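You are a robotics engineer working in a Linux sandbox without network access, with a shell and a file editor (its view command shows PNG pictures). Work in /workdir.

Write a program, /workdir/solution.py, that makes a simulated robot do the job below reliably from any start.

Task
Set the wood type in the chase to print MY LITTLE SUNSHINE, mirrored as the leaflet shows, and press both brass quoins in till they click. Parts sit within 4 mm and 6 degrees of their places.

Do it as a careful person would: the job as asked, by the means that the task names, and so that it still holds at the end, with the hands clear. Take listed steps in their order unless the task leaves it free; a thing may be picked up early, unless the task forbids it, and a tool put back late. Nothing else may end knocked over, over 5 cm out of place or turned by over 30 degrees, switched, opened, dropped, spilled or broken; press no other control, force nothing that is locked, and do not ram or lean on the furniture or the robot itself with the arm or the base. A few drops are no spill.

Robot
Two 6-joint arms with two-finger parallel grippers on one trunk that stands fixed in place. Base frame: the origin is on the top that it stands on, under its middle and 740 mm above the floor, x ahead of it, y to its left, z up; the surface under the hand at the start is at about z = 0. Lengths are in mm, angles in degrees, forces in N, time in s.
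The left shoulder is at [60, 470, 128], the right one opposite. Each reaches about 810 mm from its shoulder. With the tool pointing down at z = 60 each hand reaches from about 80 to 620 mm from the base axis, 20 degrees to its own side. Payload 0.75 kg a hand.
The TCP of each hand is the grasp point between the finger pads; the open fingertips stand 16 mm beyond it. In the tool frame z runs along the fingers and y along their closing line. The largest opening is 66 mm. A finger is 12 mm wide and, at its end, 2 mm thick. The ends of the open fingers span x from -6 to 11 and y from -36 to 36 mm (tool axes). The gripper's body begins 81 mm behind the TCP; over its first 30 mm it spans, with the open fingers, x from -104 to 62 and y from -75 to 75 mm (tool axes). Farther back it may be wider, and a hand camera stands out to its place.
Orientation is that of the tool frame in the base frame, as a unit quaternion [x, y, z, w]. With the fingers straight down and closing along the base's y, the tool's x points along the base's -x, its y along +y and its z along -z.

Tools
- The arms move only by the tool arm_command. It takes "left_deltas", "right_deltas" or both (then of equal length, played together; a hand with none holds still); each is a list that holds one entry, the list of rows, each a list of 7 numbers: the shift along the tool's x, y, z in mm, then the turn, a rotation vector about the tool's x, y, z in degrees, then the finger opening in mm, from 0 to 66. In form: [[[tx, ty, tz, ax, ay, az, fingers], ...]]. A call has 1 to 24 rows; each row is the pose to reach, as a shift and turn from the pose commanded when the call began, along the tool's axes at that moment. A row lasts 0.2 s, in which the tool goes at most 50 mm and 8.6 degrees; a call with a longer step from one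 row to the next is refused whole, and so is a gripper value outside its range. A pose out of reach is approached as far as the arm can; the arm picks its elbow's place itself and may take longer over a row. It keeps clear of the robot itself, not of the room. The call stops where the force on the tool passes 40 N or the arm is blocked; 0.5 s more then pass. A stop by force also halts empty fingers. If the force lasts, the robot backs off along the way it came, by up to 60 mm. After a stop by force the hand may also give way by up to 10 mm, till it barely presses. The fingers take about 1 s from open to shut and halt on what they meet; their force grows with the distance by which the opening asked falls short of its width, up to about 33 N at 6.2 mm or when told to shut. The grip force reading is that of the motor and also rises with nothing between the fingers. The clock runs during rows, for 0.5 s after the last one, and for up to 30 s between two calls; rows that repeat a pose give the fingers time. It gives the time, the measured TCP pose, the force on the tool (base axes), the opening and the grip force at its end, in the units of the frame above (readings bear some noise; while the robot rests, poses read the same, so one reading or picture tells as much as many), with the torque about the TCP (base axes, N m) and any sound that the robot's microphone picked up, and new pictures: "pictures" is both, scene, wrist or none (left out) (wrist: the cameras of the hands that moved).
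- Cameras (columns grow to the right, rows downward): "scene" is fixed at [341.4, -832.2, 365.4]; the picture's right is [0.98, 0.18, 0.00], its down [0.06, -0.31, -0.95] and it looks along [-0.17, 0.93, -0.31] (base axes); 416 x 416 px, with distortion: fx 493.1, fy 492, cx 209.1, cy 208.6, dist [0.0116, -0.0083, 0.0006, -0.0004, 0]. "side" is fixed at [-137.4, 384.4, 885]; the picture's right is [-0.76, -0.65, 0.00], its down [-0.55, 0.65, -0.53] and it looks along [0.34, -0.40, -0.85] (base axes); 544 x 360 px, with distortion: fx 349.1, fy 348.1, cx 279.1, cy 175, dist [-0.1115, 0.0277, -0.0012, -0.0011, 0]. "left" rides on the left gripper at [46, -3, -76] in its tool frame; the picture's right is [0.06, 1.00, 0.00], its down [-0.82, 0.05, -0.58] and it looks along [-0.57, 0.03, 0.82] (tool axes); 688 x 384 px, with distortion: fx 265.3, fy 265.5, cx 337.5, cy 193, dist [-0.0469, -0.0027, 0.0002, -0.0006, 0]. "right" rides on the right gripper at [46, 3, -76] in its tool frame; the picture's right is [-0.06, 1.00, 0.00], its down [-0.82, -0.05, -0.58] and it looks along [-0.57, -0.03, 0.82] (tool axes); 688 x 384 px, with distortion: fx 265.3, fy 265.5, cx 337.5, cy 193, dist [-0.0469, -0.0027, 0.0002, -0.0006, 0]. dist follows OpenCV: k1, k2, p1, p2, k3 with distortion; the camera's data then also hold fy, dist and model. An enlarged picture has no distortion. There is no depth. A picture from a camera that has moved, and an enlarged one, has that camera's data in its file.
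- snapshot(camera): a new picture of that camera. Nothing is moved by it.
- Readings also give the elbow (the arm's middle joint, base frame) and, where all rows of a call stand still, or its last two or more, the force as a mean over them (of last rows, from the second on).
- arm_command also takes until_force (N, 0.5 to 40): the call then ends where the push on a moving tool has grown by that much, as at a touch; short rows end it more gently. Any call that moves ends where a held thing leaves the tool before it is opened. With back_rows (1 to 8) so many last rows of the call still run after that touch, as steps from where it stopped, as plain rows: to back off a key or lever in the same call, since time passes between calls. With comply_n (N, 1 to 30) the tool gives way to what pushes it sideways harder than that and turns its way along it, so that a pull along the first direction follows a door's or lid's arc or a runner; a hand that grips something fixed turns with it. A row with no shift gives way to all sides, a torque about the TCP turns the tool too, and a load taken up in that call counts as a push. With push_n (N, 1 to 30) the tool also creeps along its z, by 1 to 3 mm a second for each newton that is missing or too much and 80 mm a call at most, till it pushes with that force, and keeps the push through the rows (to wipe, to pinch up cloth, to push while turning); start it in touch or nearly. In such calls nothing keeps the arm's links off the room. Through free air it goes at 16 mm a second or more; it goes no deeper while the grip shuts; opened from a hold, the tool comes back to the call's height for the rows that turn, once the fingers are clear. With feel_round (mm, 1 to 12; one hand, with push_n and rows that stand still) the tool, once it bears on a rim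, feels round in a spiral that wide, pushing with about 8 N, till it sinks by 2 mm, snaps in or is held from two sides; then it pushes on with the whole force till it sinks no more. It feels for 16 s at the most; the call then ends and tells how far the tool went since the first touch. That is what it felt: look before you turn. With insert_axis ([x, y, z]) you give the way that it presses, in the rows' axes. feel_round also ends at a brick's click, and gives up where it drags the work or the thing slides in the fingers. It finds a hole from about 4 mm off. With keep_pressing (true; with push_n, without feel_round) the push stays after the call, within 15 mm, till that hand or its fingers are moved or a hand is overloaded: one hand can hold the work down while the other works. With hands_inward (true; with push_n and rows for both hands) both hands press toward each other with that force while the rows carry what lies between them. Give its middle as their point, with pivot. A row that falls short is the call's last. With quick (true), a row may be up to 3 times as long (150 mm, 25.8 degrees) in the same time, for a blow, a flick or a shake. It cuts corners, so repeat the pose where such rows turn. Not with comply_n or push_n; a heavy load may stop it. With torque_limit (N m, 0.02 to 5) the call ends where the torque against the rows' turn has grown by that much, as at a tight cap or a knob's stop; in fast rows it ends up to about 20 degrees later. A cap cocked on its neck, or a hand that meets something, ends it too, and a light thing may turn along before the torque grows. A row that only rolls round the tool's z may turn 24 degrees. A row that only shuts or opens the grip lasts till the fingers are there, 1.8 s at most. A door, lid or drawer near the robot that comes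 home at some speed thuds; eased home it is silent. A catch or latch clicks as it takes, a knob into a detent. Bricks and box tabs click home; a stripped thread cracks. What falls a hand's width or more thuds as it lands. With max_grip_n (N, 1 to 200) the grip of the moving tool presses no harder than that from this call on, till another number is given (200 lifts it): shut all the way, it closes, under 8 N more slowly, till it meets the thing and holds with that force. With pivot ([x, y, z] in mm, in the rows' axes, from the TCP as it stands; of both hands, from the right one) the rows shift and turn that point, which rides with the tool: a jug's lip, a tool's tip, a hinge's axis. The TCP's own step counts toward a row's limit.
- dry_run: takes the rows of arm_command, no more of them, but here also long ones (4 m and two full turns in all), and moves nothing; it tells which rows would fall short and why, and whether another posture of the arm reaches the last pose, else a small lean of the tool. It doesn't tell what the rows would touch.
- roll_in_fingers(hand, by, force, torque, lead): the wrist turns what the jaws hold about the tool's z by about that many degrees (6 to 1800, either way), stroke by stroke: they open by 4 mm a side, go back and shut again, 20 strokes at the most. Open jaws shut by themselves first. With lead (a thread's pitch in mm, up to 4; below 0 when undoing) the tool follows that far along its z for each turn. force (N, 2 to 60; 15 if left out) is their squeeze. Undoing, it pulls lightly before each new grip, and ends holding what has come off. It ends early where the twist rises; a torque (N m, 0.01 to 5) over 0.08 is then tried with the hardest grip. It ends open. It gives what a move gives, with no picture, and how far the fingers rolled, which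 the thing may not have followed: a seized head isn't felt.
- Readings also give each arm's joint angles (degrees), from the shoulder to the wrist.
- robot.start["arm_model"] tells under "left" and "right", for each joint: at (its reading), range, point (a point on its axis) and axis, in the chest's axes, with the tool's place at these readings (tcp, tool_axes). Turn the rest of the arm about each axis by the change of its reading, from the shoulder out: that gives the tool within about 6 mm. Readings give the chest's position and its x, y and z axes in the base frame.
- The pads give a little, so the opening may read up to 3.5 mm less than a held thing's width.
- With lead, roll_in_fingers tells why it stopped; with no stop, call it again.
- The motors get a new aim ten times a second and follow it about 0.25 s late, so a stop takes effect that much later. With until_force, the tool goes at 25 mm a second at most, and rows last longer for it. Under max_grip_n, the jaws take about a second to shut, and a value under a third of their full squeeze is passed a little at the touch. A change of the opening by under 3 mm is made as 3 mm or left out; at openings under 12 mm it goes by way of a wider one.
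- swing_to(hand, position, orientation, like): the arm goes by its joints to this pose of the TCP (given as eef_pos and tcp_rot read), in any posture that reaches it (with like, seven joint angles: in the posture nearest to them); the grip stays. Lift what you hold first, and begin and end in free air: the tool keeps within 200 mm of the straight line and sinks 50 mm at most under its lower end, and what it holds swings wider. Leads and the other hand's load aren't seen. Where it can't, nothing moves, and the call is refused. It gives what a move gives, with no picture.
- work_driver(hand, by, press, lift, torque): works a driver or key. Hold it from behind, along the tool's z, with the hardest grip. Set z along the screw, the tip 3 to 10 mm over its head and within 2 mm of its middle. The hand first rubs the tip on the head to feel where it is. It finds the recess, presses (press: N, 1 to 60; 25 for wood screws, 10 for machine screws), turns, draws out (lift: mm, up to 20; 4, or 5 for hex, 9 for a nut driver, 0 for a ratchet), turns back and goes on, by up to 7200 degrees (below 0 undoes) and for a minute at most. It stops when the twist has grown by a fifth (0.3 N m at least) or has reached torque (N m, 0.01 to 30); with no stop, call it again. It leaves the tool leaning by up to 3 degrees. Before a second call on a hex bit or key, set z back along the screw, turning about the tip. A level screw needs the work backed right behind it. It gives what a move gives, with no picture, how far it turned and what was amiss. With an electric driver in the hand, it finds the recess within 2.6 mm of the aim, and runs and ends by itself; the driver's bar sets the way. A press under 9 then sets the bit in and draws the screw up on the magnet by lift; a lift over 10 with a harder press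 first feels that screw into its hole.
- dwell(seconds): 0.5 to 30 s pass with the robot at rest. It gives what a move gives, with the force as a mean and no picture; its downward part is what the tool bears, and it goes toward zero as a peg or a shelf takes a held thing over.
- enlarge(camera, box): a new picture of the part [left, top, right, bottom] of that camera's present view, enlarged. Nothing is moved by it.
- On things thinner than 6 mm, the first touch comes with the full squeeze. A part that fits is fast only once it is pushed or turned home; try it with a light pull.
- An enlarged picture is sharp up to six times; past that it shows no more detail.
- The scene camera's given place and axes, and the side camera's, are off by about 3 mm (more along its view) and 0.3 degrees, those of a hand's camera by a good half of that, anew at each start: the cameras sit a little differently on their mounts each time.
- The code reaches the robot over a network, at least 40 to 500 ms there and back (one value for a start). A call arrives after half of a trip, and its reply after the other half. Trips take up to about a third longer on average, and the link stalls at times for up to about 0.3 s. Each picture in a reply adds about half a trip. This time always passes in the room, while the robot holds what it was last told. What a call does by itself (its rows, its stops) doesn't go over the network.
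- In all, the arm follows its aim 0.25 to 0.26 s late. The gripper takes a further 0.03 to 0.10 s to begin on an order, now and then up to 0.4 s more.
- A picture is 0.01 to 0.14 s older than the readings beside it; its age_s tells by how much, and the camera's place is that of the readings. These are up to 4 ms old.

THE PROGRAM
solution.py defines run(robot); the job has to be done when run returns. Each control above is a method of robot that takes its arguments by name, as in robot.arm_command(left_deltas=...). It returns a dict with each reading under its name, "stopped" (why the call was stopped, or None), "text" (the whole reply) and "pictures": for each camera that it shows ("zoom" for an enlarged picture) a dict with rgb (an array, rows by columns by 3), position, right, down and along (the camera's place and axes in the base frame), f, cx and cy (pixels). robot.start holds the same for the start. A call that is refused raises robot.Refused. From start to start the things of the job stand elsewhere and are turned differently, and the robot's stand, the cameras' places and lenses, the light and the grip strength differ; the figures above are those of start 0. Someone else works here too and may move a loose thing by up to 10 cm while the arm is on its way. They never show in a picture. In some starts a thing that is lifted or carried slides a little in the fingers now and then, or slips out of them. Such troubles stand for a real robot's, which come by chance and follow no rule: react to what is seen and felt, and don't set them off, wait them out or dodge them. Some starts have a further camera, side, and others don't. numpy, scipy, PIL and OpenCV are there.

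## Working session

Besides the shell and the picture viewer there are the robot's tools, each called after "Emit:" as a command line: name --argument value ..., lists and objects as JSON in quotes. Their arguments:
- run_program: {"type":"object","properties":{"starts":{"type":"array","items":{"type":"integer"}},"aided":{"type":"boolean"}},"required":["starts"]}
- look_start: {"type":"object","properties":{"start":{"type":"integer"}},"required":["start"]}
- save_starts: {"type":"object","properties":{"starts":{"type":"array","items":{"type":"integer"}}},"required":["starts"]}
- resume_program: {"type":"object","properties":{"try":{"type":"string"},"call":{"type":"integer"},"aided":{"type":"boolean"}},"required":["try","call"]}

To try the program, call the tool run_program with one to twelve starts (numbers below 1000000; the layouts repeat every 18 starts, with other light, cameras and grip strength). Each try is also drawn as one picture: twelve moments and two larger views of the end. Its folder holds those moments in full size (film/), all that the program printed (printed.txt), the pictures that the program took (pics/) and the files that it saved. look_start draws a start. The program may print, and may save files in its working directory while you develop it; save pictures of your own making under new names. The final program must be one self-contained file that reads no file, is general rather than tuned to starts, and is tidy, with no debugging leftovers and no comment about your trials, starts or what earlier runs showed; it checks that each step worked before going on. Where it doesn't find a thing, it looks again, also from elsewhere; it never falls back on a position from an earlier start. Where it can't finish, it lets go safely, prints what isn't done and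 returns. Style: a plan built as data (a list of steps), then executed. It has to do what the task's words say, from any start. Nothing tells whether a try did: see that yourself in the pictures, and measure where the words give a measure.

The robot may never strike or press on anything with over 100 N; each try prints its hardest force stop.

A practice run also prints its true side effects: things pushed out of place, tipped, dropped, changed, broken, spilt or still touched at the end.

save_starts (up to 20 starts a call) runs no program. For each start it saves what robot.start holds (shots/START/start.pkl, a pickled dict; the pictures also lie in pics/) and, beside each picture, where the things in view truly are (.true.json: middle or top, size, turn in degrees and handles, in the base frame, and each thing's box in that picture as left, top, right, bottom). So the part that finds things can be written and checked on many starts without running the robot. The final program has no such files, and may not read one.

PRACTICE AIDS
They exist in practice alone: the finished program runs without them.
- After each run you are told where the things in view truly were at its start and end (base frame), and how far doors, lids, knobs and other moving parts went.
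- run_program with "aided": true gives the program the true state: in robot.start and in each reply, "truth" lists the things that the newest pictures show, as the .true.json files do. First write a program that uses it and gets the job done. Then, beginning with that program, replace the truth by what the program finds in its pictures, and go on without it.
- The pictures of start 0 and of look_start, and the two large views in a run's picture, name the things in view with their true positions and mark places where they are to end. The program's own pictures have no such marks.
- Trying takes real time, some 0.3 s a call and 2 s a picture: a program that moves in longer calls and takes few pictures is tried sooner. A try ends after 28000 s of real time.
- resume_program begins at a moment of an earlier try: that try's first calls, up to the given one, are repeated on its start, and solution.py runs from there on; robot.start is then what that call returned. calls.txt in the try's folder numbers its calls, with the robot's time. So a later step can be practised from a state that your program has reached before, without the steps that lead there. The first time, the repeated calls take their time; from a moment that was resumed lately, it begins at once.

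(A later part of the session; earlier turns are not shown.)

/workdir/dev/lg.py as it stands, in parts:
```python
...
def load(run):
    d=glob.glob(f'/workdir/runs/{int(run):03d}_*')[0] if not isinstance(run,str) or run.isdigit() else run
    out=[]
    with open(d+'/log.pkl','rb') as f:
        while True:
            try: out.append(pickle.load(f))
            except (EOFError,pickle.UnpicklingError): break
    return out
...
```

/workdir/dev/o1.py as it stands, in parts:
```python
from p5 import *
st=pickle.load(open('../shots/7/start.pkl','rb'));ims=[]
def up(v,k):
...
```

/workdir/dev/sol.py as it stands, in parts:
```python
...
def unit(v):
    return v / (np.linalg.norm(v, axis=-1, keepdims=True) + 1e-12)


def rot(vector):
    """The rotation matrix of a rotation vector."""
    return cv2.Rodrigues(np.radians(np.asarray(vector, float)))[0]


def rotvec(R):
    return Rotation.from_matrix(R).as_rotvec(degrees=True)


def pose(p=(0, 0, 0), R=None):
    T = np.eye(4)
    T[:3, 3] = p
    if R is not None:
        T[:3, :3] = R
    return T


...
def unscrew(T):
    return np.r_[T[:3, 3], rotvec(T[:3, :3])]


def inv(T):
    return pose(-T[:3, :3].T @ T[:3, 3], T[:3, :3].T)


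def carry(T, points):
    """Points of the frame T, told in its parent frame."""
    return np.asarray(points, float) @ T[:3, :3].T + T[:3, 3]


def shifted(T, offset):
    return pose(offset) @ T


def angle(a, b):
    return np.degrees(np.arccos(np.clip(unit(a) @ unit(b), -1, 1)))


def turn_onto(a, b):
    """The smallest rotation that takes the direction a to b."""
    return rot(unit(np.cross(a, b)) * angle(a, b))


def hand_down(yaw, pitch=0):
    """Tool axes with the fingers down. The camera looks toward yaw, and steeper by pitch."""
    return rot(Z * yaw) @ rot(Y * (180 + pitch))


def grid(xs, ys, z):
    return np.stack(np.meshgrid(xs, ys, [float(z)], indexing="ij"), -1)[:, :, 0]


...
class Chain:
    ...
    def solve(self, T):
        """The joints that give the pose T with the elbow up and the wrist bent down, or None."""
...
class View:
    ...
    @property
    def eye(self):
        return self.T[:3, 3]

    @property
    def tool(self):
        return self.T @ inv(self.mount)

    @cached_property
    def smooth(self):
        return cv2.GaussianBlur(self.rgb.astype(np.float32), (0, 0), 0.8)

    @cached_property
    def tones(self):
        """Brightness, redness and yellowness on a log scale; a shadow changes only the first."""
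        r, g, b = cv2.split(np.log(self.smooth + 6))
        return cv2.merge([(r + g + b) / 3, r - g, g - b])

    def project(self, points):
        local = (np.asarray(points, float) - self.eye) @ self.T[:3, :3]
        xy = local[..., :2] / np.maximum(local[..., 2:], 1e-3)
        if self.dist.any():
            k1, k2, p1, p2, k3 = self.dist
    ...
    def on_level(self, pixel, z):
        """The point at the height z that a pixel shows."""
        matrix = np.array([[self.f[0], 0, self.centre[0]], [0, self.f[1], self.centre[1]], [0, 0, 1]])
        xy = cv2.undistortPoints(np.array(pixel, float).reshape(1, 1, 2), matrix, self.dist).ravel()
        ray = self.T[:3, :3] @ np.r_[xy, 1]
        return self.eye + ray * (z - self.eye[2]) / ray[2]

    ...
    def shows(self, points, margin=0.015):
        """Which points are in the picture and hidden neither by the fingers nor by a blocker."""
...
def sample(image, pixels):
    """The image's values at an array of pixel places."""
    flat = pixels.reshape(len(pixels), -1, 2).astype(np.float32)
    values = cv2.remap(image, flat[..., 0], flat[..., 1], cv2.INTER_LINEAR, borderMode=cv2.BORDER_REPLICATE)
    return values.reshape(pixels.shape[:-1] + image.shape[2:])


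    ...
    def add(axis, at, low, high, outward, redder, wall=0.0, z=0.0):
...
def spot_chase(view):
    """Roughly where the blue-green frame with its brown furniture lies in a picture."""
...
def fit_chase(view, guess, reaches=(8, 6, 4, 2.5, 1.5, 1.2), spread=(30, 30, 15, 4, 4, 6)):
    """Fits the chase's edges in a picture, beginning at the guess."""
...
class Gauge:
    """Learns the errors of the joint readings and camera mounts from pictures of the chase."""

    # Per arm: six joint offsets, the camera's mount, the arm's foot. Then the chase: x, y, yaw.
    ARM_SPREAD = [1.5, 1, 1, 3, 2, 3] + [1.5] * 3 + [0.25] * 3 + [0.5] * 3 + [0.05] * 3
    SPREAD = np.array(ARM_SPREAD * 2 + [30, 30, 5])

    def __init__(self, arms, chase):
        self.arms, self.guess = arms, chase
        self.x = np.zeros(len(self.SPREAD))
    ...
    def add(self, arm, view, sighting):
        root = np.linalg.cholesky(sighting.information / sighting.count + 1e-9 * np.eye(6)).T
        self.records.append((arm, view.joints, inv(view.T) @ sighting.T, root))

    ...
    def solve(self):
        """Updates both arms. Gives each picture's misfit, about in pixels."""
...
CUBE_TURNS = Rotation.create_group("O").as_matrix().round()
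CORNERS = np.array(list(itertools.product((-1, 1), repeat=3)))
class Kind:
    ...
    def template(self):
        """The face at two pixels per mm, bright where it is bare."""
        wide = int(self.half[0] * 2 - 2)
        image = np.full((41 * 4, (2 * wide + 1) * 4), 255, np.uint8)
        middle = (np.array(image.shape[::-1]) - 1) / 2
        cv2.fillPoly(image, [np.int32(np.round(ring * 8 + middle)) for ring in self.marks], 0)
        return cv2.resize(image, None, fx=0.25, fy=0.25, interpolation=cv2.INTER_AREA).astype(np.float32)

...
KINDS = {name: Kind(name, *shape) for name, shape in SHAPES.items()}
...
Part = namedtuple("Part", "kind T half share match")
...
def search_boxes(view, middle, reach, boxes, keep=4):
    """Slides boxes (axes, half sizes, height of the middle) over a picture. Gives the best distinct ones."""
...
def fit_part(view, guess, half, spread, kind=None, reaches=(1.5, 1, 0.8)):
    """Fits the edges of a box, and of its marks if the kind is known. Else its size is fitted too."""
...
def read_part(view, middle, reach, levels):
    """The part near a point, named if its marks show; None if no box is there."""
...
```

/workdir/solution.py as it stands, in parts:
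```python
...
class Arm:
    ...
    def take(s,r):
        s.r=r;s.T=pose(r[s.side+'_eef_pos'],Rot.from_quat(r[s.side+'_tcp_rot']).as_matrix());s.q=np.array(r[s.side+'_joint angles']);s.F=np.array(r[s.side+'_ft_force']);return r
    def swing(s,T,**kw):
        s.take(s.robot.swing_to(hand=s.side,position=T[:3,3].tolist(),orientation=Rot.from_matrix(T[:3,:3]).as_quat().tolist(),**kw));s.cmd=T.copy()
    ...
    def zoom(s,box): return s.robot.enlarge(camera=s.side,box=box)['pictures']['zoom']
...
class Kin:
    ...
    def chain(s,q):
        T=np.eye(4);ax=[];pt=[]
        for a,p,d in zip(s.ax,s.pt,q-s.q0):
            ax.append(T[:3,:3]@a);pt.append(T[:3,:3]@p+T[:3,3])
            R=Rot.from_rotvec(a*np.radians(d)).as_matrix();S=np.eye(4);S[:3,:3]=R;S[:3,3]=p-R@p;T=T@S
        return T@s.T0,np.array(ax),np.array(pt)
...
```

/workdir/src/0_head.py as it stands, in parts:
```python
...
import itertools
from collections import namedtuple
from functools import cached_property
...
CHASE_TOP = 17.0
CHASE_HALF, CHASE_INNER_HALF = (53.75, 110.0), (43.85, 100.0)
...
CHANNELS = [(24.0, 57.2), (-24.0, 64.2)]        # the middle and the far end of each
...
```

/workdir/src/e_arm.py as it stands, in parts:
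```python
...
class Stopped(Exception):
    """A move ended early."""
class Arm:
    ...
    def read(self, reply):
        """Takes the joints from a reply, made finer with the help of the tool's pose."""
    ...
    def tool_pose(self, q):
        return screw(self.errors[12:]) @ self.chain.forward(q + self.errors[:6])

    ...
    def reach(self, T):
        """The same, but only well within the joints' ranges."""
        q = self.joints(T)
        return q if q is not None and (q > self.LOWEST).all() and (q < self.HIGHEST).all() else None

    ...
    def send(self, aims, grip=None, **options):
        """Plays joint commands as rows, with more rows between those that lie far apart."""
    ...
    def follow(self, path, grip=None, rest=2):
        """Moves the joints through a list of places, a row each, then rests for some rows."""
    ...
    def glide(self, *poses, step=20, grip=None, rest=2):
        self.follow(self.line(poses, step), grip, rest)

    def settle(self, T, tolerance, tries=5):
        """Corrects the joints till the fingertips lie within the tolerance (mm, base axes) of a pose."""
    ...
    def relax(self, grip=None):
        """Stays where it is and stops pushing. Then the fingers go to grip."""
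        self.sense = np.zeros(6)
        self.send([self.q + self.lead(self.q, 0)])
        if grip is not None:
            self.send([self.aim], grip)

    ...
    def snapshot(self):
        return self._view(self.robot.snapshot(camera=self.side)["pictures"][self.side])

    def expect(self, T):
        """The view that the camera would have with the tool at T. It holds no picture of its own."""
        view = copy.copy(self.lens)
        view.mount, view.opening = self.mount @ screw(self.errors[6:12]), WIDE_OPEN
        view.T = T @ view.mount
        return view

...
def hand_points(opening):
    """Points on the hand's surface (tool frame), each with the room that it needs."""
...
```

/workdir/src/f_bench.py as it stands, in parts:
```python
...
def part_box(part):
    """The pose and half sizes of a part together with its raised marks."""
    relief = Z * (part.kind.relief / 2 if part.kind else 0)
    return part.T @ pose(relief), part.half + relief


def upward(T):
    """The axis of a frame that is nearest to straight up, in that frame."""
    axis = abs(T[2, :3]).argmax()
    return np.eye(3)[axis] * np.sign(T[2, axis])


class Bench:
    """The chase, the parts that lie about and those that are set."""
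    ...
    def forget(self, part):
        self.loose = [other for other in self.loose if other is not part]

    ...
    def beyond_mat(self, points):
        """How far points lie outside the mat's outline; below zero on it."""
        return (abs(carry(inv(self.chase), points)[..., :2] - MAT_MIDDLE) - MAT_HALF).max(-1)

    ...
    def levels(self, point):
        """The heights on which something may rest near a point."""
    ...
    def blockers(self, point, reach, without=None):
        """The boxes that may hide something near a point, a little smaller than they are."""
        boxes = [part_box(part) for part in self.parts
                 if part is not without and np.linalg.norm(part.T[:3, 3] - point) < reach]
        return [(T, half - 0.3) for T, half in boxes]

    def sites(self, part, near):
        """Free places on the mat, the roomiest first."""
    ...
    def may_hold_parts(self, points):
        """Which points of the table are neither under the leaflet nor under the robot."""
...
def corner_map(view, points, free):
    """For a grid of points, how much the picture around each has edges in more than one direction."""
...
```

```bash
cd /workdir; cat > src/g_look.py <<'E'


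# ======================================================================================
# Getting about, and looking for the parts
# ======================================================================================

TRAVEL_HEIGHT = 48.0        # a hand and its load keep above this on their way
TABLE_X, TABLE_Y = (-80, 580), (-470, 470)


class Unfinished(Exception):
    """A step can't be done."""


class Robot:
    """Both arms over the bench. One works while the other waits at its own side."""

    def __init__(self, robot):
        self.robot = robot
        self.arms = [Arm(robot, "right"), Arm(robot, "left")]
        self.bench = Bench(pose((300, 0, CHASE_TOP)))
        self.working = None

    @staticmethod
    def rest_pose(arm):
        return pose((240, arm.sign * 370, 230), hand_down(0))

    def park(self):
        if self.working:
            self.travel(self.working, self.rest_pose(self.working))
            self.working = None

    def outline(self, arm, T):
        """Points on a hand at T and on its load, and the room that they need."""
        points, needs = hand_points(arm.opening)
        if arm.held:
            points = np.vstack([points, carry(arm.held.T, CORNERS * arm.held.half)])
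            needs = np.r_[needs, [2] * len(CORNERS)]
        return carry(T, points), needs

    def raised(self, arm, T):
        """The pose T, raised as far as travel needs."""
        return shifted(T, Z * max(0, TRAVEL_HEIGHT - self.outline(arm, T)[0][:, 2].min()))

    def route(self, arm, T, goal, arch, straight):
        """Joint places from here to the goal, and the least room along them."""
        start, path, room = arm.T[:3, 3], [], np.inf
        count = int(max((np.linalg.norm(T[:3, 3] - start) + 2 * arch) / 38, abs(goal - arm.q).max() / 8)) + 2
        for t in np.arange(1, count + 1) / count:
            q = arm.q + t * (goal - arm.q)
            here = arm.tool_pose(q)
            wanted = start + t * (T[:3, 3] - start) + Z * arch * min(1, 4 * t, 4 - 4 * t)
            here[:3, 3] = wanted if straight else np.r_[here[:2, 3], wanted[2]]
            q = arm.joints(here, q)
            if q is None or q[2] < 8 or q[4] > 124:
                return None, -np.inf
            path.append(q)
            if t < 1:
                points, needs = self.outline(arm, here)
                room = min(room, (self.bench.distance(points) - needs).min())
        return path, room

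    def travel(self, arm, T, grip=None):
        """Takes a hand to a pose in free air, on a way with room."""
        if self.working is not arm:
            self.park()
            self.working = arm
        goal = arm.joints(T)
        best, most = None, -1.0
        for arch, straight in itertools.product((0, 25, 70, 140), (True, False)) if goal is not None else ():
            path, room = self.route(arm, T, goal, arch, straight)
            if room > most:
                best, most = path, room
            if room > 8:
                break
        if best is None:
            raise Stopped("no way with room")
        arm.follow(best, grip, rest=3)

    def fits(self, arm, T, opening=WIDE_OPEN, without=None, room=0.0):
        """The joints for a pose that the arm reaches and that has room for the hand, or None."""
        if np.linalg.norm(carry(T, arm.chain.wrist) - arm.chain.shoulder) > arm.chain.span:
            return None
        return arm.reach(T) if self.bench.room(T, opening, without) > room else None

    def effort(self, arm, q):
        """About the seconds that it takes an arm to get to these joints."""
        return abs(q - arm.q).max() / 40 + 3 * (self.working not in (None, arm))

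    # ---------------------------------------------------------------- the chase as gauge

    def find_chase(self):
        for x, y in ((190, 60), (110, 160), (280, 120), (190, 200)):
            for arm in self.arms:
                arm.swing(arm.joints(pose((x, arm.sign * y, 250), hand_down(0, 10))))
                self.working = arm
                self.robot.dwell(seconds=0.5)
                view = arm.snapshot()
                guess = spot_chase(view)
                seen = guess is not None and fit_chase(view, guess)
                if seen and seen.share > 0.6 and seen.count > 150:
                    yaw = np.degrees(np.arctan2(seen.T[1, 0], seen.T[0, 0]))
                    return pose((*seen.T[:2, 3], CHASE_TOP), rot(Z * yaw))
                arm.swing(arm.joints(self.rest_pose(arm)))
        raise Unfinished("the chase wasn't found")

    def gauge_poses(self, arm, count):
        """Postures, as unlike as may be, from which the hand camera sees the chase."""
        options = []
        corners = carry(self.bench.chase, grid(np.linspace(-50, 50, 3), np.linspace(-105, 105, 7), 0).reshape(-1, 3))
        for yaw, toward, aside, distance in itertools.product(range(-135, 181, 45), (-30, 0, 25), (-25, 0, 25), (130, 230)):
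            R = rot(X * toward * arm.sign) @ rot(Y * aside) @ hand_down(yaw)
            T = pose(self.bench.chase[:3, 3] - R @ [-0.12 * distance, 0, distance], R)
            if arm.sign * T[1, 3] > -90 and arm.expect(T).shows(corners).mean() > 0.7:
                q = self.fits(arm, T, room=50)
                if q is not None:
                    options.append((q, T))
        joints = np.array([q for q, _ in options]) / [15, 15, 20, 25, 25, 110]
        chosen = [int(np.linalg.norm(joints - joints.mean(0), axis=1).argmin())]
        while len(chosen) < min(count, len(options)):
            chosen.append(int(np.linalg.norm(joints[:, None] - joints[chosen], axis=-1).min(1).argmax()))
        return [options[i][1] for i in sorted(chosen, key=lambda i: joints[i, 5])]

    def calibrate(self):
        """Finds the chase, and learns from pictures of it where both hands truly are."""
        for arm in self.arms:
            arm.swing(arm.joints(self.rest_pose(arm)))
        self.bench.chase = self.find_chase()
        gauge = Gauge(self.arms, self.bench.chase)
        for count in (10, 16):
            for arm in sorted(self.arms, key=lambda arm: arm is not self.working):
                for T in self.gauge_poses(arm, count):
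                    self.travel(arm, T, WIDE_OPEN)
                    view = arm.snapshot()
                    guess = spot_chase(view)
                    seen = guess is not None and fit_chase(view, guess)
                    if seen and seen.share > 0.6 and seen.count > 120:
                        gauge.add(arm, view, seen)
            misfits = gauge.solve()
            self.bench.chase = gauge.chase
            agreeing = [record[0] for record, misfit in zip(gauge.records, misfits) if misfit < 1.5]
            if min(agreeing.count(arm) for arm in self.arms) >= 7:
                return
        raise Unfinished("the pictures of the chase don't agree")

    # ---------------------------------------------------------------- the parts

    def observe(self, arm, point, reach=9):
        """Enlarges a place, and notes the part that is there in place of what was known."""
        bench = self.bench
        known = min(bench.loose, key=lambda part: np.linalg.norm(part.T[:3, 3] - point), default=None)
        if known and np.linalg.norm(known.T[:3, 3] - point) > 14:
            known = None
        view = arm.zoom(point)
        view.blockers = bench.blockers(point, 60, known)
        part = read_part(view, point, reach, bench.levels(point))
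        if part and part.kind is None and np.linalg.norm((part.T[:3, 3] - point)[:2]) > 0.6 * reach:
            again = read_part(view, part.T[:3, 3], reach, bench.levels(part.T[:3, 3]))
            part = again if again and (again.kind or again.share > part.share) else part
        if part is None or any(np.linalg.norm(part.T[:3, 3] - other.T[:3, 3]) < 10 for other in sum(bench.rows, [])):
            return None, view
        if known and known.kind and part.kind is None:
            part = same_part(view, known, part) or part
        bench.loose = [other for other in bench.loose if np.linalg.norm(other.T[:3, 3] - part.T[:3, 3]) > 11]
        bench.loose.append(part)
        return part, view

    def scan(self, arm):
        """Examines all in the hand camera's view that may be a part and isn't known yet."""
        bench, view = self.bench, arm.snapshot()
        points = grid(np.arange(*TABLE_X, 1.5), np.arange(*TABLE_Y, 1.5), 15)
        way = unit(view.eye - points)
        free = bench.may_hold_parts(points) & (way[..., 2] > 0.55)
        free[free] = view.shows(points[free], 0.025)
        if not free.any():
            return
        rows, columns = (slice(max(at.min() - 10, 0), at.max() + 10) for at in free.nonzero())
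        points, free = points[rows, columns], free[rows, columns]
        corners, pixels = corner_map(view, points, free), view.project(points)
        for _ in range(25):
            for part in bench.parts:
                if part.kind and not self.doubted(part):
                    corners[np.linalg.norm(points - view.on_level(view.project(part.T[:3, 3]), 15), axis=-1) < 20] = 0
            best = np.unravel_index(corners.argmax(), corners.shape)
            if corners[best] < 0.2:
                break
            corners[np.linalg.norm(points - points[best], axis=-1) < 17] = 0
            if view.shows(points[best] + 11 * CORNERS).mean() > 0.7:
                part, _ = self.observe(arm, points[best], 11)
                if part:
                    corners[np.linalg.norm(points - part.T[:3, 3], axis=-1) < 20] = 0

    def doubted(self, part):
        return False

    def survey(self, done, near=None):
        """Looks over the table, or only around a point, till done() says so."""
        cells = grid(np.arange(*TABLE_X, 25), np.arange(*TABLE_Y, 25), 15).reshape(-1, 3)
        cells = cells[self.bench.may_hold_parts(cells)]
        if near is None:
            wanted = np.exp(-np.maximum(self.bench.beyond_mat(cells), 0) / 120)
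        else:
            wanted = np.exp(-(np.linalg.norm(cells - near, axis=1) / 110) ** 2) * 4
        options = []
        for x, y, yaw in itertools.product(np.arange(-10, 480, 70) + 70 * self.random.random(),
                                           np.arange(-20, 400, 90) + 40 * self.random.random(), range(-90, 181, 90)):
            for arm in self.arms:
                T = pose((x, arm.sign * y, 150), hand_down(yaw, 10))
                q = self.fits(arm, T, room=15)
                if q is not None:
                    view = arm.expect(T)
                    seen = view.shows(cells[:, None] + 16 * CORNERS[1::2]).all(1) & (unit(view.eye - cells)[:, 2] > 0.66)
                    options.append((arm, T, q, seen))
        while not done():
            arm, T, q, seen = max(options, key=lambda o: wanted[o[3]].sum() / (6 + self.effort(o[0], o[2])))
            if wanted[seen].sum() < 1.5:
                break
            wanted[seen] = 0
            self.travel(arm, T, WIDE_OPEN)
            self.scan(arm)

    def identify(self, box):
        """Looks at the sides of a box with a bare top till its marks show. Gives what it is then."""
        up = upward(box.T)
        sides = [box.T[:3, :3] @ side for side in np.vstack([np.eye(3), -np.eye(3)]) if side @ up == 0]
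        used = []
        for _ in range(7):
            middle, options = box.T[:3, 3], []
            for heading, height, pitch, aside in itertools.product(range(0, 360, 30), (42, 58), (0, -20), (0, -40, 40)):
                way = rot(Z * heading) @ rot(Y * -height) @ X
                gain = sum(np.clip((way @ side - 0.3) / 0.3, 0, 1) for side in sides)
                if gain > 0.3 and all(angle(way, other) > 15 for other in used):
                    R = hand_down(heading + 180 + aside, pitch)
                    options += [(gain, arm, pose(middle + 200 * way - R @ arm.mount[:3, 3], R), way) for arm in self.arms]
            choices = []
            for gain, arm, T, way in sorted(options, key=lambda option: -option[0]):
                view = arm.expect(T)
                view.blockers = self.bench.blockers(middle, 80, box) + [(self.bench.chase @ LEAFLET[0], LEAFLET[1])]
                if arm.sign * T[1, 3] > -120 and view.shows(carry(box.T, CORNERS * box.half)).mean() > 0.8:
                    q = self.fits(arm, T, room=12)
                    if q is not None:
                        choices.append((gain / (6 + self.effort(arm, q)), arm, T, way))
                        if len(choices) > 20:
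                            break
            if not choices:
                break
            _, arm, T, way = max(choices, key=lambda choice: choice[0])
            used.append(way)
            self.travel(arm, T, WIDE_OPEN)
            part, view = self.observe(arm, middle)
            if part is None:
                self.bench.forget(box)
                return None
            if part.kind:
                return part
            box = part
            sides = [side for side in sides if not is_bare(view, box, side)]
            if not sides:
                break
        blank = not sides and same_shape(box, KINDS["blank"])
        if blank:
            self.bench.forget(box)
            self.bench.loose.append(blank)
        return blank or box
E
cat >> src/d_parts.py <<'E'


def same_part(view, known, box):
    """The known part at the pose of a box, if the box has its size and lies about as it did."""
    turn = max(CUBE_TURNS, key=lambda turn: np.trace(known.T[:3, :3].T @ box.T[:3, :3] @ turn))
    T = box.T @ pose(R=turn)
    change = unscrew(inv(known.T) @ T)
    if (np.linalg.norm(change.reshape(2, 3), axis=1) > (9, 20)).any() or abs(abs(turn.T) @ box.half - known.half).max() > 1.3:
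        return None
    if known.kind.marks and is_bare(view, box, T[:3, 2]):
        return None
    return fit_part(view, T, known.kind.half, (2, 2, 2, 2, 2, 2), known.kind, (1, 0.8))


def same_shape(box, kind):
    """The box as a part of that kind with its face as high as can be, if the sizes agree."""
    errors = [abs(abs(turn.T) @ box.half - kind.half).max() - 0.25 * (box.T[2, :3] @ turn[:, 2]) for turn in CUBE_TURNS]
    if min(errors) < 1:
        return box._replace(kind=kind, T=box.T @ pose(R=CUBE_TURNS[np.argmin(errors)]), half=kind.half)
    return None


def is_bare(view, box, side):
    """Whether the picture shows the face of a box that looks toward side well, and without marks."""
    turn = max(CUBE_TURNS, key=lambda turn: side @ box.T[:3, :3] @ turn[:, 2])
    T, half = box.T @ pose(R=turn), abs(turn.T) @ box.half
    points = carry(T, grid(*(np.linspace(-1, 1, 21) * (h - 2.5) for h in half[:2]), half[2]))
    seen = view.shows(points)
    if unit(view.eye - points[10, 10]) @ T[:3, 2] < 0.33 or seen.mean() < 0.7:
        return False
    bare = sample(view.smooth, view.project(points)) @ np.float32([1, 0, -0.7])
    dark = cv2.morphologyEx(bare, cv2.MORPH_BLACKHAT, np.ones((13, 13)))
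    return np.percentile(dark[seen], 90) < 0.2 * np.median((bare + dark)[seen])
E
cat > src/h_job.py <<'E'


# ======================================================================================
# The job
# ======================================================================================

ROWS = [["M", "Y", "blank", "L", "I", "T", "T", "L", "E"], ["S", "U", "N", "S", "H", "I", "N", "E", "heart"]]
IN_ROW = rot(Z * -90)           # a set part's axes in the chase: the top of its letter points away
GRIP_FORCE = 22
GRIP_HEIGHT = 12.5              # of the fingers' ends above the foot of a part that stands

# One handling of a part: the tool's pose in the part's frame, the opening, and where it goes.
Move = namedtuple("Move", "arm grasp opening site")


def grasps(part, leans):
    """Tool poses in a part's frame: across a level axis, leaning about it by these angles."""
    up = upward(part.T)
    standing = up[2] > 0.5
    tip = up * max(0, (GRIP_HEIGHT if standing else 9) - abs(up) @ part.half)
    for lean in leans:
        for across in (Y, -Y, X, -X, Z, -Z):
            if across @ up == 0:
                # On a narrow block the fingers keep off the side that goes against its neighbour.
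                aside = -X * max(0, 8.5 - part.half[0]) * (standing and across[1] != 0)
                along = -rot(across * lean) @ up
                R = np.column_stack([np.cross(across, along), across, along])
                yield pose(tip + aside - R @ FINGERTIP, R)


def width_held(part, grasp):
    return 2 * abs(grasp[:3, 1]) @ part_box(part)[1]


def hover(T):
    """The pose from which the hand looks at what it is to take at T."""
    return shifted(T @ pose(-Z * 38), Z * 22)


def resting(part, up, site, yaw):
    """The pose of a part that rests at a site with its axis up on top."""
    turn = next(turn for turn in CUBE_TURNS if turn[2] @ up > 0.5)
    middle, half = part_box(part._replace(T=pose()))
    return pose(site + Z * (abs(up) @ half), rot(Z * yaw) @ turn) @ inv(middle)


class Job(Robot):
    """Sets the type and locks it."""

    def __init__(self, robot):
        super().__init__(robot)
        self.random = np.random.default_rng(0)

    # ---------------------------------------------------------------- stock

    def missing(self):
        """The names of the parts that are needed and not known."""
        needed = Counter(sum(ROWS, ["quoin"] * len(ROWS)))
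        return needed - Counter(part.kind.name for part in self.bench.parts if part.kind)

    def take_stock(self):
        self.survey(lambda: False)
        self.identify_all()

    def identify_all(self):
        for box in sorted((part for part in self.bench.loose if part.kind is None), key=lambda box: box.T[1, 3]):
            if self.missing():
                self.identify(box)

    def find(self, name, near):
        """A loose part of that name: one that stands if there is one, else the nearest."""
        for _ in range(3):
            parts = [part for part in self.bench.loose if part.kind is KINDS[name]]
            if parts:
                return min(parts, key=lambda part: np.linalg.norm(part.T[:3, 3] - near) - 500 * part.T[2, 2])
            self.survey(lambda: any(part.kind is KINDS[name] for part in self.bench.loose))
            self.identify_all()
        raise Unfinished(f"no {name} was found")

    # ---------------------------------------------------------------- choosing moves

    def holds(self, part, leans):
        """The ways in which an arm can take a part, each with its cost."""
        for grasp in grasps(part, leans):
            T, width = part.T @ grasp, width_held(part, grasp)
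            for spare in (12, 6):
                if all(self.bench.room(at, width + spare, part) > 0 for at in (T, shifted(T, Z * 18))):
                    for arm in self.arms:
                        q = arm.reach(T) if arm.sign * T[1, 3] > -140 else None
                        if q is not None and self.fits(arm, hover(T)) is not None:
                            yield self.effort(arm, q) + (12 - spare) / 2 + strain(q), q, Move(arm, grasp, width + spare, None)
                    break

    def direct_move(self, part, slot):
        """The best way to take a standing part straight to its slot, or None."""
        options = []
        if part.T[2, 2] > 0.97:
            for cost, q, move in self.holds(part, [0]):
                if abs(move.grasp[1, 1]) > 0.5:
                    there = [move.arm.reach(shifted(slot @ move.grasp, Z * height)) for height in (0, 42)]
                    if all(joints is not None for joints in there):
                        options.append((cost + abs(there[0] - q).max() / 40 + 2 * strain(there[1]), move))
        return min(options, key=lambda option: option[0], default=(0, None))[1]

    def interim_move(self, part, slot, holds, ups, goes_on):
        """A move to a free site, with one of these axes up, after which goes_on holds for the part."""
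        holds = sorted(holds, key=lambda hold: hold[0])
        loose = self.bench.loose
        self.bench.forget(part)
        try:
            for site in itertools.islice(self.bench.sites(part, (part.T[:3, 3] + slot[:3, 3]) / 2), 14):
                options = []
                for (cost, q, move), up, yaw in itertools.product(holds, ups, range(0, 360, 30)):
                    if up @ move.grasp[:3, 2] < -0.6 and abs(up @ move.grasp[:3, 1]) < 0.1:
                        T = resting(part, up, site, yaw)
                        there = self.fits(move.arm, T @ move.grasp, move.opening, room=1)
                        if there is not None and move.arm.sign * site[1] > -140:
                            options.append((cost + abs(there - q).max() / 40 + strain(there), move._replace(site=T)))
                for _, move in sorted(options, key=lambda option: option[0])[:8]:
                    if move.arm.reach(shifted(move.site @ move.grasp, Z * 45)) is not None and goes_on(part._replace(T=move.site)):
                        return move
        finally:
            self.bench.loose = loose
        return None

    def next_move(self, part, slot):
        """The move that brings a part nearer to its slot: straight there, stood up first, or made room for."""
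        up = upward(part.T)

        def can_set(part):
            return self.direct_move(part, slot) is not None

        def tipping(part):
            return [hold for hold in self.holds(part, (40, -40, 50, -50)) if hold[2].grasp[2, 2] < 0]

        if up[2] > 0.5:
            return (self.direct_move(part, slot)
                    or self.interim_move(part, slot, self.holds(part, [0]), [Z], can_set)
                    or self.interim_move(part, slot, self.holds(part, (-30, -15, 15, 30)), [Z], lambda _: True)
                    or self.interim_move(part, slot, self.holds(part, [0]), [Z], lambda _: True))
        if up[2] < -0.5:
            return (self.interim_move(part, slot, self.holds(part, (40, -40, 50, -50)), [X, -X, Y, -Y], lambda _: True)
                    or self.interim_move(part, slot, self.holds(part, (0, -20, 20)), [up], lambda _: True))
        return (self.interim_move(part, slot, tipping(part), [Z], can_set)
                or self.interim_move(part, slot, tipping(part), [Z], lambda _: True)
                or self.interim_move(part, slot, self.holds(part, (0, -20, 20)), [up], tipping))

    # ---------------------------------------------------------------- handling

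    def pick(self, part, move):
        """Looks at a part once more, takes it and lifts it. False if it wasn't as expected."""
        arm = move.arm
        self.travel(arm, hover(part.T @ move.grasp), WIDE_OPEN)
        seen, _ = self.observe(arm, part.T[:3, 3])
        if seen is None:
            self.bench.forget(part)
            return False
        half_turn = seen._replace(T=seen.T @ pose(R=rot(Z * 180)))
        if seen.kind is part.kind and part.kind.symmetric and seen.T[:3, 0] @ part.T[:3, 0] < 0:
            self.bench.forget(seen)
            self.bench.loose.append(seen := half_turn)
        change = np.linalg.norm(unscrew(inv(part.T) @ seen.T).reshape(2, 3), axis=1)
        T = levelled(seen.T) @ move.grasp
        if seen.kind is not part.kind or (change > (7, 12)).any():
            return False
        arm.glide(shifted(T, Z * 18), grip=move.opening)
        arm.settle(shifted(T, Z * 18), 1.5, 2)
        arm.glide(T, step=8)
        arm.settle(T, 1.0, 3)
        arm.relax()
        held = inv(arm.T) @ levelled(seen.T)
        arm.send([arm.aim] * 2, 0, max_grip_n=GRIP_FORCE)
        if not -4.5 < arm.opening - width_held(part, move.grasp) < 1.5:
            self.let_go(arm, move.opening)
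            return False
        self.bench.forget(seen)
        arm.held = seen._replace(T=pose(held[:3, 3] * (1, 0, 1), move.grasp[:3, :3].T))
        arm.glide(shifted(T, Z * 8), self.raised(arm, T), step=12, rest=0)
        return True

    def let_go(self, arm, opening):
        """Opens the fingers and rises clear."""
        arm.relax(opening)
        arm.held = None
        arm.glide(shifted(arm.T, Z * 14), shifted(arm.T, Z * 55), step=14)

    def measure_held(self, arm):
        """Finds how the part really sits in the fingers."""
        held = arm.held
        view = arm.zoom(carry(arm.T, held.T[:3, 3]), 56)
        view.T = view.mount
        middle, across = held.T[:3, 3], abs(held.T[1, :3]) > 0.7
        boxes = [(rot(Y * turn) @ held.T[:3, :3], held.half, middle[2] + depth)
                 for turn in range(-30, 31, 3) for depth in (-4, 0, 4, 8)]
        spread = np.r_[np.where(across, 2, 3), np.where(across, 5, 0.8)]
        fits = [fit_part(view, T, held.half, spread, held.kind) for _, T, _ in search_boxes(view, middle, 8, boxes, 3)]
        fits.append(fit_part(view, held.T, held.half, spread, held.kind))
        best = max(filter(None, fits), key=lambda fit: fit.share + fit.match, default=None)
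        if best and best.share + best.match > 0.6:
            arm.held = best
        return best

    def put_down(self, move):
        """Carries the held part to its site, sets it down and looks how it came to rest."""
        arm = move.arm
        self.travel(arm, self.raised(arm, move.site @ move.grasp))
        self.measure_held(arm)
        part, T = arm.held._replace(T=move.site), move.site @ inv(arm.held.T)
        if self.fits(arm, T, move.opening, room=-2) is None:
            T = move.site @ move.grasp
            T = shifted(T, Z * (MAT_TOP - carry(T @ arm.held.T, CORNERS * part.half)[:, 2].min()))
        arm.glide(shifted(T, Z * 4), step=12)
        arm.settle(shifted(T, Z * 4), 1.5, 2)
        arm.glide(shifted(T, -Z), step=3)
        arm.relax(move.opening)
        arm.held = None
        self.bench.loose.append(part)
        arm.glide(shifted(T, Z * 18), hover(T), step=14)
        self.observe(arm, move.site[:3, 3], 11)

    def slot(self, row, kind):
        """The next free place of a row, against the last part that is set; in the chase's frame."""
        start = -CHASE_INNER_HALF[1]
        if self.bench.rows[row]:
            last = self.bench.rows[row][-1]
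            start = carry(inv(self.bench.chase), last.T[:3, 3])[1] + last.half[0]
        return pose((CHANNELS[row][0], start + kind.half[0], SEAT + kind.half[2]), IN_ROW)

    def see_chase(self, arm):
        """The chase's pose as this hand sees it from where it is."""
        view, chase = arm.snapshot(), self.bench.chase
        view.blockers = self.bench.blockers(chase[:3, 3], 200)
        if arm.held:
            view.blockers.append(part_box(arm.held._replace(T=view.tool @ arm.held.T)))
        seen = fit_chase(view, chase, (4, 2.5, 1.5, 1.2), (2, 2, 1, 0.3, 0.3, 0.5))
        return seen.T if seen and seen.share > 0.5 and seen.count > 60 else chase

    def insert(self, move, row):
        """Sets the held part into its row. It goes in on a lean, low edge first, and is swept to that wall."""
        arm, kind = move.arm, move.arm.held.kind
        slot = self.slot(row, kind)
        gap = min(3.5, (CHANNELS[row][1] - slot[1, 3] - kind.half[0]) / 2)
        foot = slot[:3, 3] - Z * kind.half[2]
        self.travel(arm, self.raised(arm, self.bench.chase @ shifted(slot, Y * gap) @ move.grasp))
        for side in (1, -1, 1):
            self.measure_held(arm)
            chase = self.see_chase(arm)

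            def tool(x, y, z, lean=0):
                return chase @ pose(foot + (side * x, y, z), rot(Y * side * lean)) @ pose(-foot) @ slot @ inv(arm.held.T)

            def depth():
                return carry(inv(chase) @ arm.T @ arm.held.T, -Z * kind.half[2])[2] - SEAT

            arm.glide(tool(-2.5, gap, 27, 6))
            arm.settle(tool(-2.5, gap, 27, 6), (1.5, 1.0, 2), 3)
            arm.glide(tool(-2.5, gap, 12, 6), step=6)
            arm.settle(tool(-2.5, gap, 12, 6), (1.0, 0.7, 1.2), 3)
            arm.glide(tool(-2.5, gap, 5, 6), tool(3, gap, 4, 6), tool(1.5, gap, -1.5, 2), tool(0, gap, -2), step=2.5)
            if depth() < 2.5 or kind.name == "quoin":
                break
            arm.glide(tool(0, gap, 34), step=10)
        if kind.name != "quoin":
            arm.glide(tool(0, -2, -0.5), step=2)
        part = arm.held._replace(T=self.bench.chase @ inv(chase) @ arm.T @ arm.held.T)
        self.let_go(arm, move.opening)
        self.check_set(arm, row, part)

    def check_set(self, arm, row, part):
        """Looks whether a part that was let go sits in its row; else it is a loose one again."""
        bench = self.bench
        slot = self.slot(row, part.kind)
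        bench.rows[row].append(part._replace(T=bench.chase @ slot))
        chase = self.see_chase(arm)
        bench.rows[row].pop()
        view = arm.zoom(carry(chase, slot[:3, 3]))
        view.T = bench.chase @ inv(chase) @ view.T
        seen = self.see_in_row(view, part.kind, bench.chase @ slot)
        if seen:
            bench.rows[row].append(seen)
        else:
            self.observe(arm, part.T[:3, 3], 11)

    def see_in_row(self, view, kind, T):
        """The part as the view shows it, if it sits at the pose T in its channel."""
        bench = self.bench
        view.blockers = [box for box in bench.blockers(T[:3, 3], 70) if np.linalg.norm(box[0][:3, 3] - T[:3, 3]) > 8]
        view.blockers.append((bench.chase @ pose(-Z * 10), np.array([*CHASE_HALF, 10.5])))
        fits = [fit_part(view, T @ pose(X * shift), kind.half, (2, 1, 2, 1.5, 1.5, 2), kind) for shift in (0, -2, 2)]
        best = max(filter(None, fits), key=lambda fit: fit.share + fit.match, default=None)
        if best and (best.match > 0.75 or best.share > 0.7) and (abs(unscrew(inv(T) @ best.T)) < (3.5, 2, 3, 5, 5, 5)).all():
            return best
        return None

    def set_part(self, row, name):
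        """Brings a part into the next place of a row, by as many moves as that takes."""
        count = len(self.bench.rows[row])
        for _ in range(14):
            slot = self.bench.chase @ self.slot(row, KINDS[name])
            part = self.find(name, slot[:3, 3])
            move = self.next_move(part, slot)
            if move is None:
                raise Unfinished(f"no hand can take the {name}")
            try:
                if self.pick(part, move):
                    self.insert(move, row) if move.site is None else self.put_down(move)
            except Stopped as stop:
                print(f"A move with the {name} stopped: {stop}")
                raise Unfinished("stopped")
            if len(self.bench.rows[row]) > count:
                return
        raise Unfinished(f"the {name} didn't go into its place")


def strain(q):
    """A cost for postures with the elbow nearly straight."""
    return max(0, 50 - q[2]) / 10


def levelled(T):
    """A pose that is all but level, made level."""
    up = T[:3, :3] @ upward(T)
    return pose(T[:3, 3], turn_onto(up, Z) @ T[:3, :3]) if angle(up, Z) < 7 else T


def build_plan():
    """The job as a list of steps: what each is called, what does it, and with what."""
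    plan = [("find the chase and gauge the arms", Job.calibrate, ()), ("find the parts", Job.take_stock, ())]
    for row, names in enumerate(ROWS):
        plan += [(f"set {name} in row {row + 1}", Job.set_part, (row, name)) for name in names]
    for row in range(len(ROWS)):
        plan.append((f"set the quoin of row {row + 1}", Job.set_part, (row, "quoin")))
    plan.append(("take the hands clear", Job.park, ()))
    return plan


def run(robot):
    job, plan = Job(robot), build_plan()
    for number, (title, action, arguments) in enumerate(plan):
        try:
            action(job, *arguments)
        except Unfinished as trouble:
            print(f"Not done ({trouble}): " + "; ".join(step[0] for step in plan[number:]))
            return
    print("All steps are done.")
E
python - <<'E'
s=open('/workdir/src/0_head.py').read()
s=s.replace("from collections import namedtuple","from collections import Counter, namedtuple")
open('/workdir/src/0_head.py','w').write(s)
s=open('/workdir/src/d_parts.py').read()
s=s.replace('''    @cached_property
    def mark_outline(self):''','''    @cached_property
    def symmetric(self):
        """Whether half a turn leaves it looking the same."""
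        return abs(self.template - self.template[::-1, ::-1]).mean() < 10

    @cached_property
    def mark_outline(self):''')
open('/workdir/src/d_parts.py','w').write(s)
E
cat > dev/wrap.py <<'E'


# ---- development wrapper ----
import pickle, time, traceback, os, sys
np.set_printoptions(suppress=True,precision=1,linewidth=220)
class Rec:
    def __init__(s,robot,n=0): s.r=robot; s.start=robot.start; s.Refused=robot.Refused; s.n=n; s.t=0; s.f=open('log.pkl','wb'); s.put('start',{},robot.start)
    def put(s,name,kw,r):
        d={k:v for k,v in r.items() if k not in('truth',)}; d['pictures']={c:{**{k:v for k,v in p.items() if k!='rgb'},'png':cv2.imencode('.jpg',p['rgb'][:,:,::-1],[cv2.IMWRITE_JPEG_QUALITY,97,cv2.IMWRITE_JPEG_SAMPLING_FACTOR,cv2.IMWRITE_JPEG_SAMPLING_FACTOR_444])[1]} for c,p in (r.get('pictures') or {}).items()}
        s.t=r.get('t',s.t)
        pickle.dump(dict(n=s.n,name=name,kw=kw,tag='',r=d,wall=time.time()),s.f); s.f.flush(); s.n+=1
    def note(s,name,**kw): pickle.dump(dict(n=s.n-1,name=name,kw=kw,tag='',r={'pictures':{}},wall=time.time()),s.f); s.f.flush()
    def __getattr__(s,name):
        def f(**kw):
            r=getattr(s.r,name)(**kw); s.put(name,kw,r)
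            if r.get('stopped'): say('STOP',r['stopped'])
            extra=[k for k in r if 'sound' in k or 'heard' in k]
            if extra: say('SOUND',[(k,r[k]) for k in extra])
            return r
        return f
REC=None;DEPTH=[0];TRACE=None
def say(*a):
    if REC: print('%4d %6.1f'%(REC.n-1,REC.t),' '*DEPTH[0],*a,file=TRACE,flush=True)
def sh(x):
    if isinstance(x,Part): return '<%s %s tilt%.0f yaw%.0f h%s s%.2f m%.2f>'%(x.kind and x.kind.name,x.T[:3,3],angle(x.T[:3,2],Z),np.degrees(np.arctan2(x.T[1,1],x.T[0,1])),'' if x.kind else x.half*2,x.share,x.match)
    if isinstance(x,Move): return '<%s ax%s z%s o%.0f site%s>'%(x.arm.side,x.grasp[:3,1],x.grasp[:3,2],x.opening,None if x.site is None else x.site[:3,3])
    if isinstance(x,Arm): return x.side
    if isinstance(x,Kind): return x.name
    if isinstance(x,View): return 'V'
    if isinstance(x,Sighting): return '<S %s s%.2f n%d>'%(unscrew(x.T),x.share,x.count)
    if isinstance(x,np.ndarray) and x.shape==(4,4): return 'T%s'%x[:3,3]
    if isinstance(x,tuple): return '('+' '.join(map(sh,x))+')'
    if callable(x): return 'f'
    return str(x)
def flat(p): return None if p is None else (p.kind and p.kind.name,p.T,p.half,p.share,p.match)
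def trace(cls,name,enter=False,post=None):
    f=getattr(cls,name)
    def g(self,*a,**k):
        if enter: say(name,*map(sh,a))
        DEPTH[0]+=1;t0=time.process_time()
        try: r=f(self,*a,**k)
        finally: DEPTH[0]-=1
        if not enter or r is not None: say(name,*([] if enter else map(sh,a)),'->',sh(r),post(self,r,*a) if post else '','cpu%.1f'%(time.process_time()-t0) if time.process_time()-t0>1 else '')
        return r
    setattr(cls,name,g)
def state(job):
    return dict(arms=[{k:v for k,v in vars(a).items() if k not in('robot','chain','lens','held','reply')}|dict(held=flat(a.held)) for a in job.arms],chase=job.bench.chase,loose=[flat(p) for p in job.bench.loose],rows=[[flat(p) for p in r] for r in job.bench.rows],working=job.working and job.working.side)
def unflat(p): return None if p is None else Part(p[0] and KINDS[p[0]],*p[1:])
def restore(job,st):
    for a,d in zip(job.arms,st['arms']): vars(a).update(d);a.held=unflat(d['held'])
    job.bench.chase=st['chase'];job.bench.loose=[unflat(p) for p in st['loose']];job.bench.rows=[[unflat(p) for p in r] for r in st['rows']];job.working=next((a for a in job.arms if a.side==st['working']),None)
def hook():
    for n in ('set_part','pick','put_down','insert','identify','survey','scan','check_set','lock','lost','let_go','check_rows'):
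        if hasattr(Job,n): trace(Job,n,True)
    for n in ('observe','next_move','see_in_row','find_chase'): trace(Job,n)
    trace(Job,'see_chase',post=lambda s,r,*a:'d%s'%unscrew(inv(s.bench.chase)@r))
    trace(Job,'measure_held',post=lambda s,r,a:'' if r is None else 'rot%s'%rotvec(r.T[:3,:3]@max(CUBE_TURNS,key=lambda t:np.trace(t.T@r.T[:3,:3])).T))
    trace(Arm,'settle',post=lambda s,r,T,*a:'off%s'%(carry(s.T,FINGERTIP)-carry(T,FINGERTIP)))
    trace(Arm,'glide',post=lambda s,r,*a:'off%s F%s w%.1f'%(carry(s.T,FINGERTIP)-carry(a[-1],FINGERTIP),np.array(s.reply[s.side+'_ft_force']),s.opening))
    trace(Gauge,'solve',post=lambda s,r:'\n%s\n%s\n%s'%(unscrew(s.chase),*[a.errors for a in s.arms]))
    f=Arm._view
    def v(self,p):
        r=f(self,p);REC.note('view',T=r.T,mount=r.mount,opening=r.opening,side=self.side,held=flat(self.held),job=state(JOB[0]));return r
    Arm._view=v
JOB=[None];_init=Job.__init__
_run=run;_plan=build_plan
def run(robot):
    global REC,TRACE,build_plan
    TRACE=open('trace.txt','w')
    first=0
    if RESUME:
        saved=pickle.load(open(RESUME[0]+'/state%02d.pkl'%RESUME[1],'rb'));first=RESUME[1]
        start=saved['start'];start['pictures']={c:p for c,p in start['pictures'].items()}
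    REC=Rec(robot,saved['n']-1 if RESUME else 0)
    if RESUME: REC.start=start
    keep={k:v for k,v in REC.start.items() if k!='truth'};keep['pictures']={c:{**p,'rgb':p['rgb']*0} for c,p in keep['pictures'].items() if c in('left','right')}
    pickle.dump(keep,open('start.pkl','wb'))
    hook()
    def init(self,r):
        _init(self,r);JOB[0]=self
        if RESUME: restore(self,saved['job'])
    Job.__init__=init
    def plan():
        out=[]
        for i,(t,a,args) in list(enumerate(EDIT(_plan())))[first:]:
            def step(job,*args,i=i,t=t,a=a):
                pickle.dump(dict(job=state(job),n=REC.n),open('st%02d.pkl'%i,'wb'));say('=== step',i,t,'wall %.0f'%(time.time()-T0));return a(job,*args)
            out.append((t,step,args))
        return out
    build_plan=plan
    if RESUME: pass
    try: _run(REC)
    except Exception: traceback.print_exc(file=TRACE);print(traceback.format_exc()[-900:])
    say('end wall %.0f'%(time.time()-T0))
    for p in JOB[0].bench.loose: say('loose',sh(p))
T0=time.time();RESUME=None;EDIT=lambda p:p
E
python - <<'E'
s=open('/workdir/dev/wrap.py').read()
s=s.replace("""saved=pickle.load(open(RESUME[0]+'/state%02d.pkl'%RESUME[1],'rb'));first=RESUME[1]
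        start=saved['start'];start['pictures']={c:p for c,p in start['pictures'].items()}""","""saved=pickle.loads(RESUME[0]);first=RESUME[1];start=saved['start']
        for p in start['pictures'].values(): p['rgb']=np.zeros((384,688,3),np.uint8)""").replace("'rgb':p['rgb']*0","'rgb':None").replace("    if RESUME: pass\n","")
open('/workdir/dev/wrap.py','w').write(s)
E
cat > dev/mk.py <<'E'
import glob,sys,pickle
src=''.join(open(f).read() for f in sorted(glob.glob('/workdir/src/*.py')))
open('/workdir/dev/sol.py','w').write(src)
a=sys.argv[1:]
if a and a[0]=='final': open('/workdir/solution.py','w').write(src)
elif a:
    extra=''
    for x in a[1:]:
        if x.startswith('resume='):
            run,step=x[7:].split(':');d=glob.glob('/workdir/runs/%s*'%run)[0]
            st=pickle.load(open(d+'/st%02d.pkl'%int(step),'rb'));st['start']=pickle.load(open(d+'/start.pkl','rb'))
            extra+='RESUME=(%r,%s)\n'%(pickle.dumps(st),step);print('resume',d,'call',st['n']-1)
        elif x.endswith('.py'): extra+=open(x).read()
        else: extra+=x+'\n'
    open('/workdir/solution.py','w').write(src+open('/workdir/dev/wrap.py').read()+extra)
E
cd dev; python mk.py dev 'EDIT=lambda p:p[:4]+p[-1:]'; cat > k1.py <<'E'
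from lg import *;from sol import *;import time
class R: start=pickle.load(open('../shots/7/start.pkl','rb'))
j=Job(R);a=j.arms[0]
print([k for k in KINDS if KINDS[k].symmetric])
for a in j.arms:
  print(a.q,a.reach(j.rest_pose(a)))
  for yaw in (-170,-90,0,90,170):
    T=pose((274,0,40),hand_down(yaw,20));t=time.time();q=a.joints(T);print(yaw,q,time.time()-t)
j.bench.chase=pose((250,0,17))
for a in j.arms:
    t=time.time();P=j.gauge_poses(a,10);print(time.time()-t)
    for T in P: print(T[:3,3],a.joints(T))
E
python k1.py
```

```text
['I', 'S', 'N', 'H', 'O', 'blank', 'quoin']
[ 49.    -1.88  79.92  -0.   102.59  48.9 ] [ 28.98 -29.1  117.09   0.03  92.06  28.96]
-170 [  72.22   31.63   82.93  -21.05   57.62 -107.65] 0.0009555816650390625
-90 [ 61.92  27.11  90.78  13.17  45.03 143.97] 0.0009007453918457031
0 [58.96 45.58 57.5  17.1  87.69 56.63] 0.0010290145874023438
90 [ 68.29  55.12  39.3   -7.5  104.2  -22.38] 0.0011057853698730469
170 [ 73.04  35.85  75.4  -21.57  67.73 -88.9 ] 0.0008914470672607422
[ 54.26  29.64  49.26  -0.01 102.04  54.2 ] [ 29.05 -29.01 117.02   0.02  92.02  28.98]
-170 [ 73.07  35.92  75.27 -21.57  67.77 -88.95] 0.0008985996246337891
-90 [ 68.32  55.26  39.02  -7.52 104.32 -22.42] 0.0010569095611572266
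0 [59.   45.68 57.29 17.09 87.77 56.64] 0.0010275840759277344
90 [ 61.95  27.19  90.65  13.17  45.08 143.95] 0.0008943080902099609
170 [  72.24   31.69   82.81  -21.03   57.65 -107.71] 0.0008854866027832031
0.1319892406463623
[195.06 -45.4  126.84] [  81.35    2.61  115.55  -37.85   34.75 -155.48]
[372.22 -98.39 187.42] [  35.3    26.48   68.44   37.87   90.83 -152.91]
[170.49  19.52 233.7 ] [  86.93   28.21   52.14  -25.22   97.44 -141.9 ]
[314.94 -11.03 130.16] [ 53.5   52.71  27.94  21.67 113.3  -75.32]
[ 250.   -138.9   202.39] [ 50.56 -10.28 111.52  22.26  56.83 -48.12]
[250.  -15.6 147. ] [ 67.28  27.92  65.62  -0.01  86.51 -22.74]
[ 135.11 -117.    180.62] [ 91.97 -15.31 123.92 -35.89  48.28  72.61]
[135.11  19.52 217.2 ] [ 91.05  27.41  56.61 -25.1   95.85 133.4 ]
[250.   -51.49 137.38] [ 59.16   6.18 105.25  21.58  44.24 136.83]
[364.89 -83.2  200.14] [ 37.24  26.99  65.19  38.1   91.8  165.31]
0.129288911819458
[195.06  45.4  126.84] [  81.35    2.67  115.46  -37.8    34.73 -155.56]
[372.22  98.39 187.42] [  35.35   26.59   68.27   37.87   90.87 -152.87]
[170.49 -19.52 233.7 ] [  86.95   28.29   51.98  -25.22   97.47 -141.97]
[314.94  11.03 130.16] [ 53.54  52.97  27.42  21.7  113.52 -75.24]
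[250.   138.9  202.39] [ 50.59 -10.2  111.44  22.26  56.82 -48.14]
[250.   15.6 147. ] [ 67.31  28.    65.48  -0.02  86.55 -22.76]
[135.11 117.   180.62] [ 91.96 -15.26 123.87 -35.88  48.23  72.55]
[135.11 -19.52 217.2 ] [ 91.07  27.49  56.48 -25.1   95.87 133.34]
[250.    51.49 137.38] [ 59.18   6.26 105.14  21.58  44.26 136.8 ]
[364.89  83.2  200.14] [ 37.29  27.11  65.    38.1   91.85 165.35]
```

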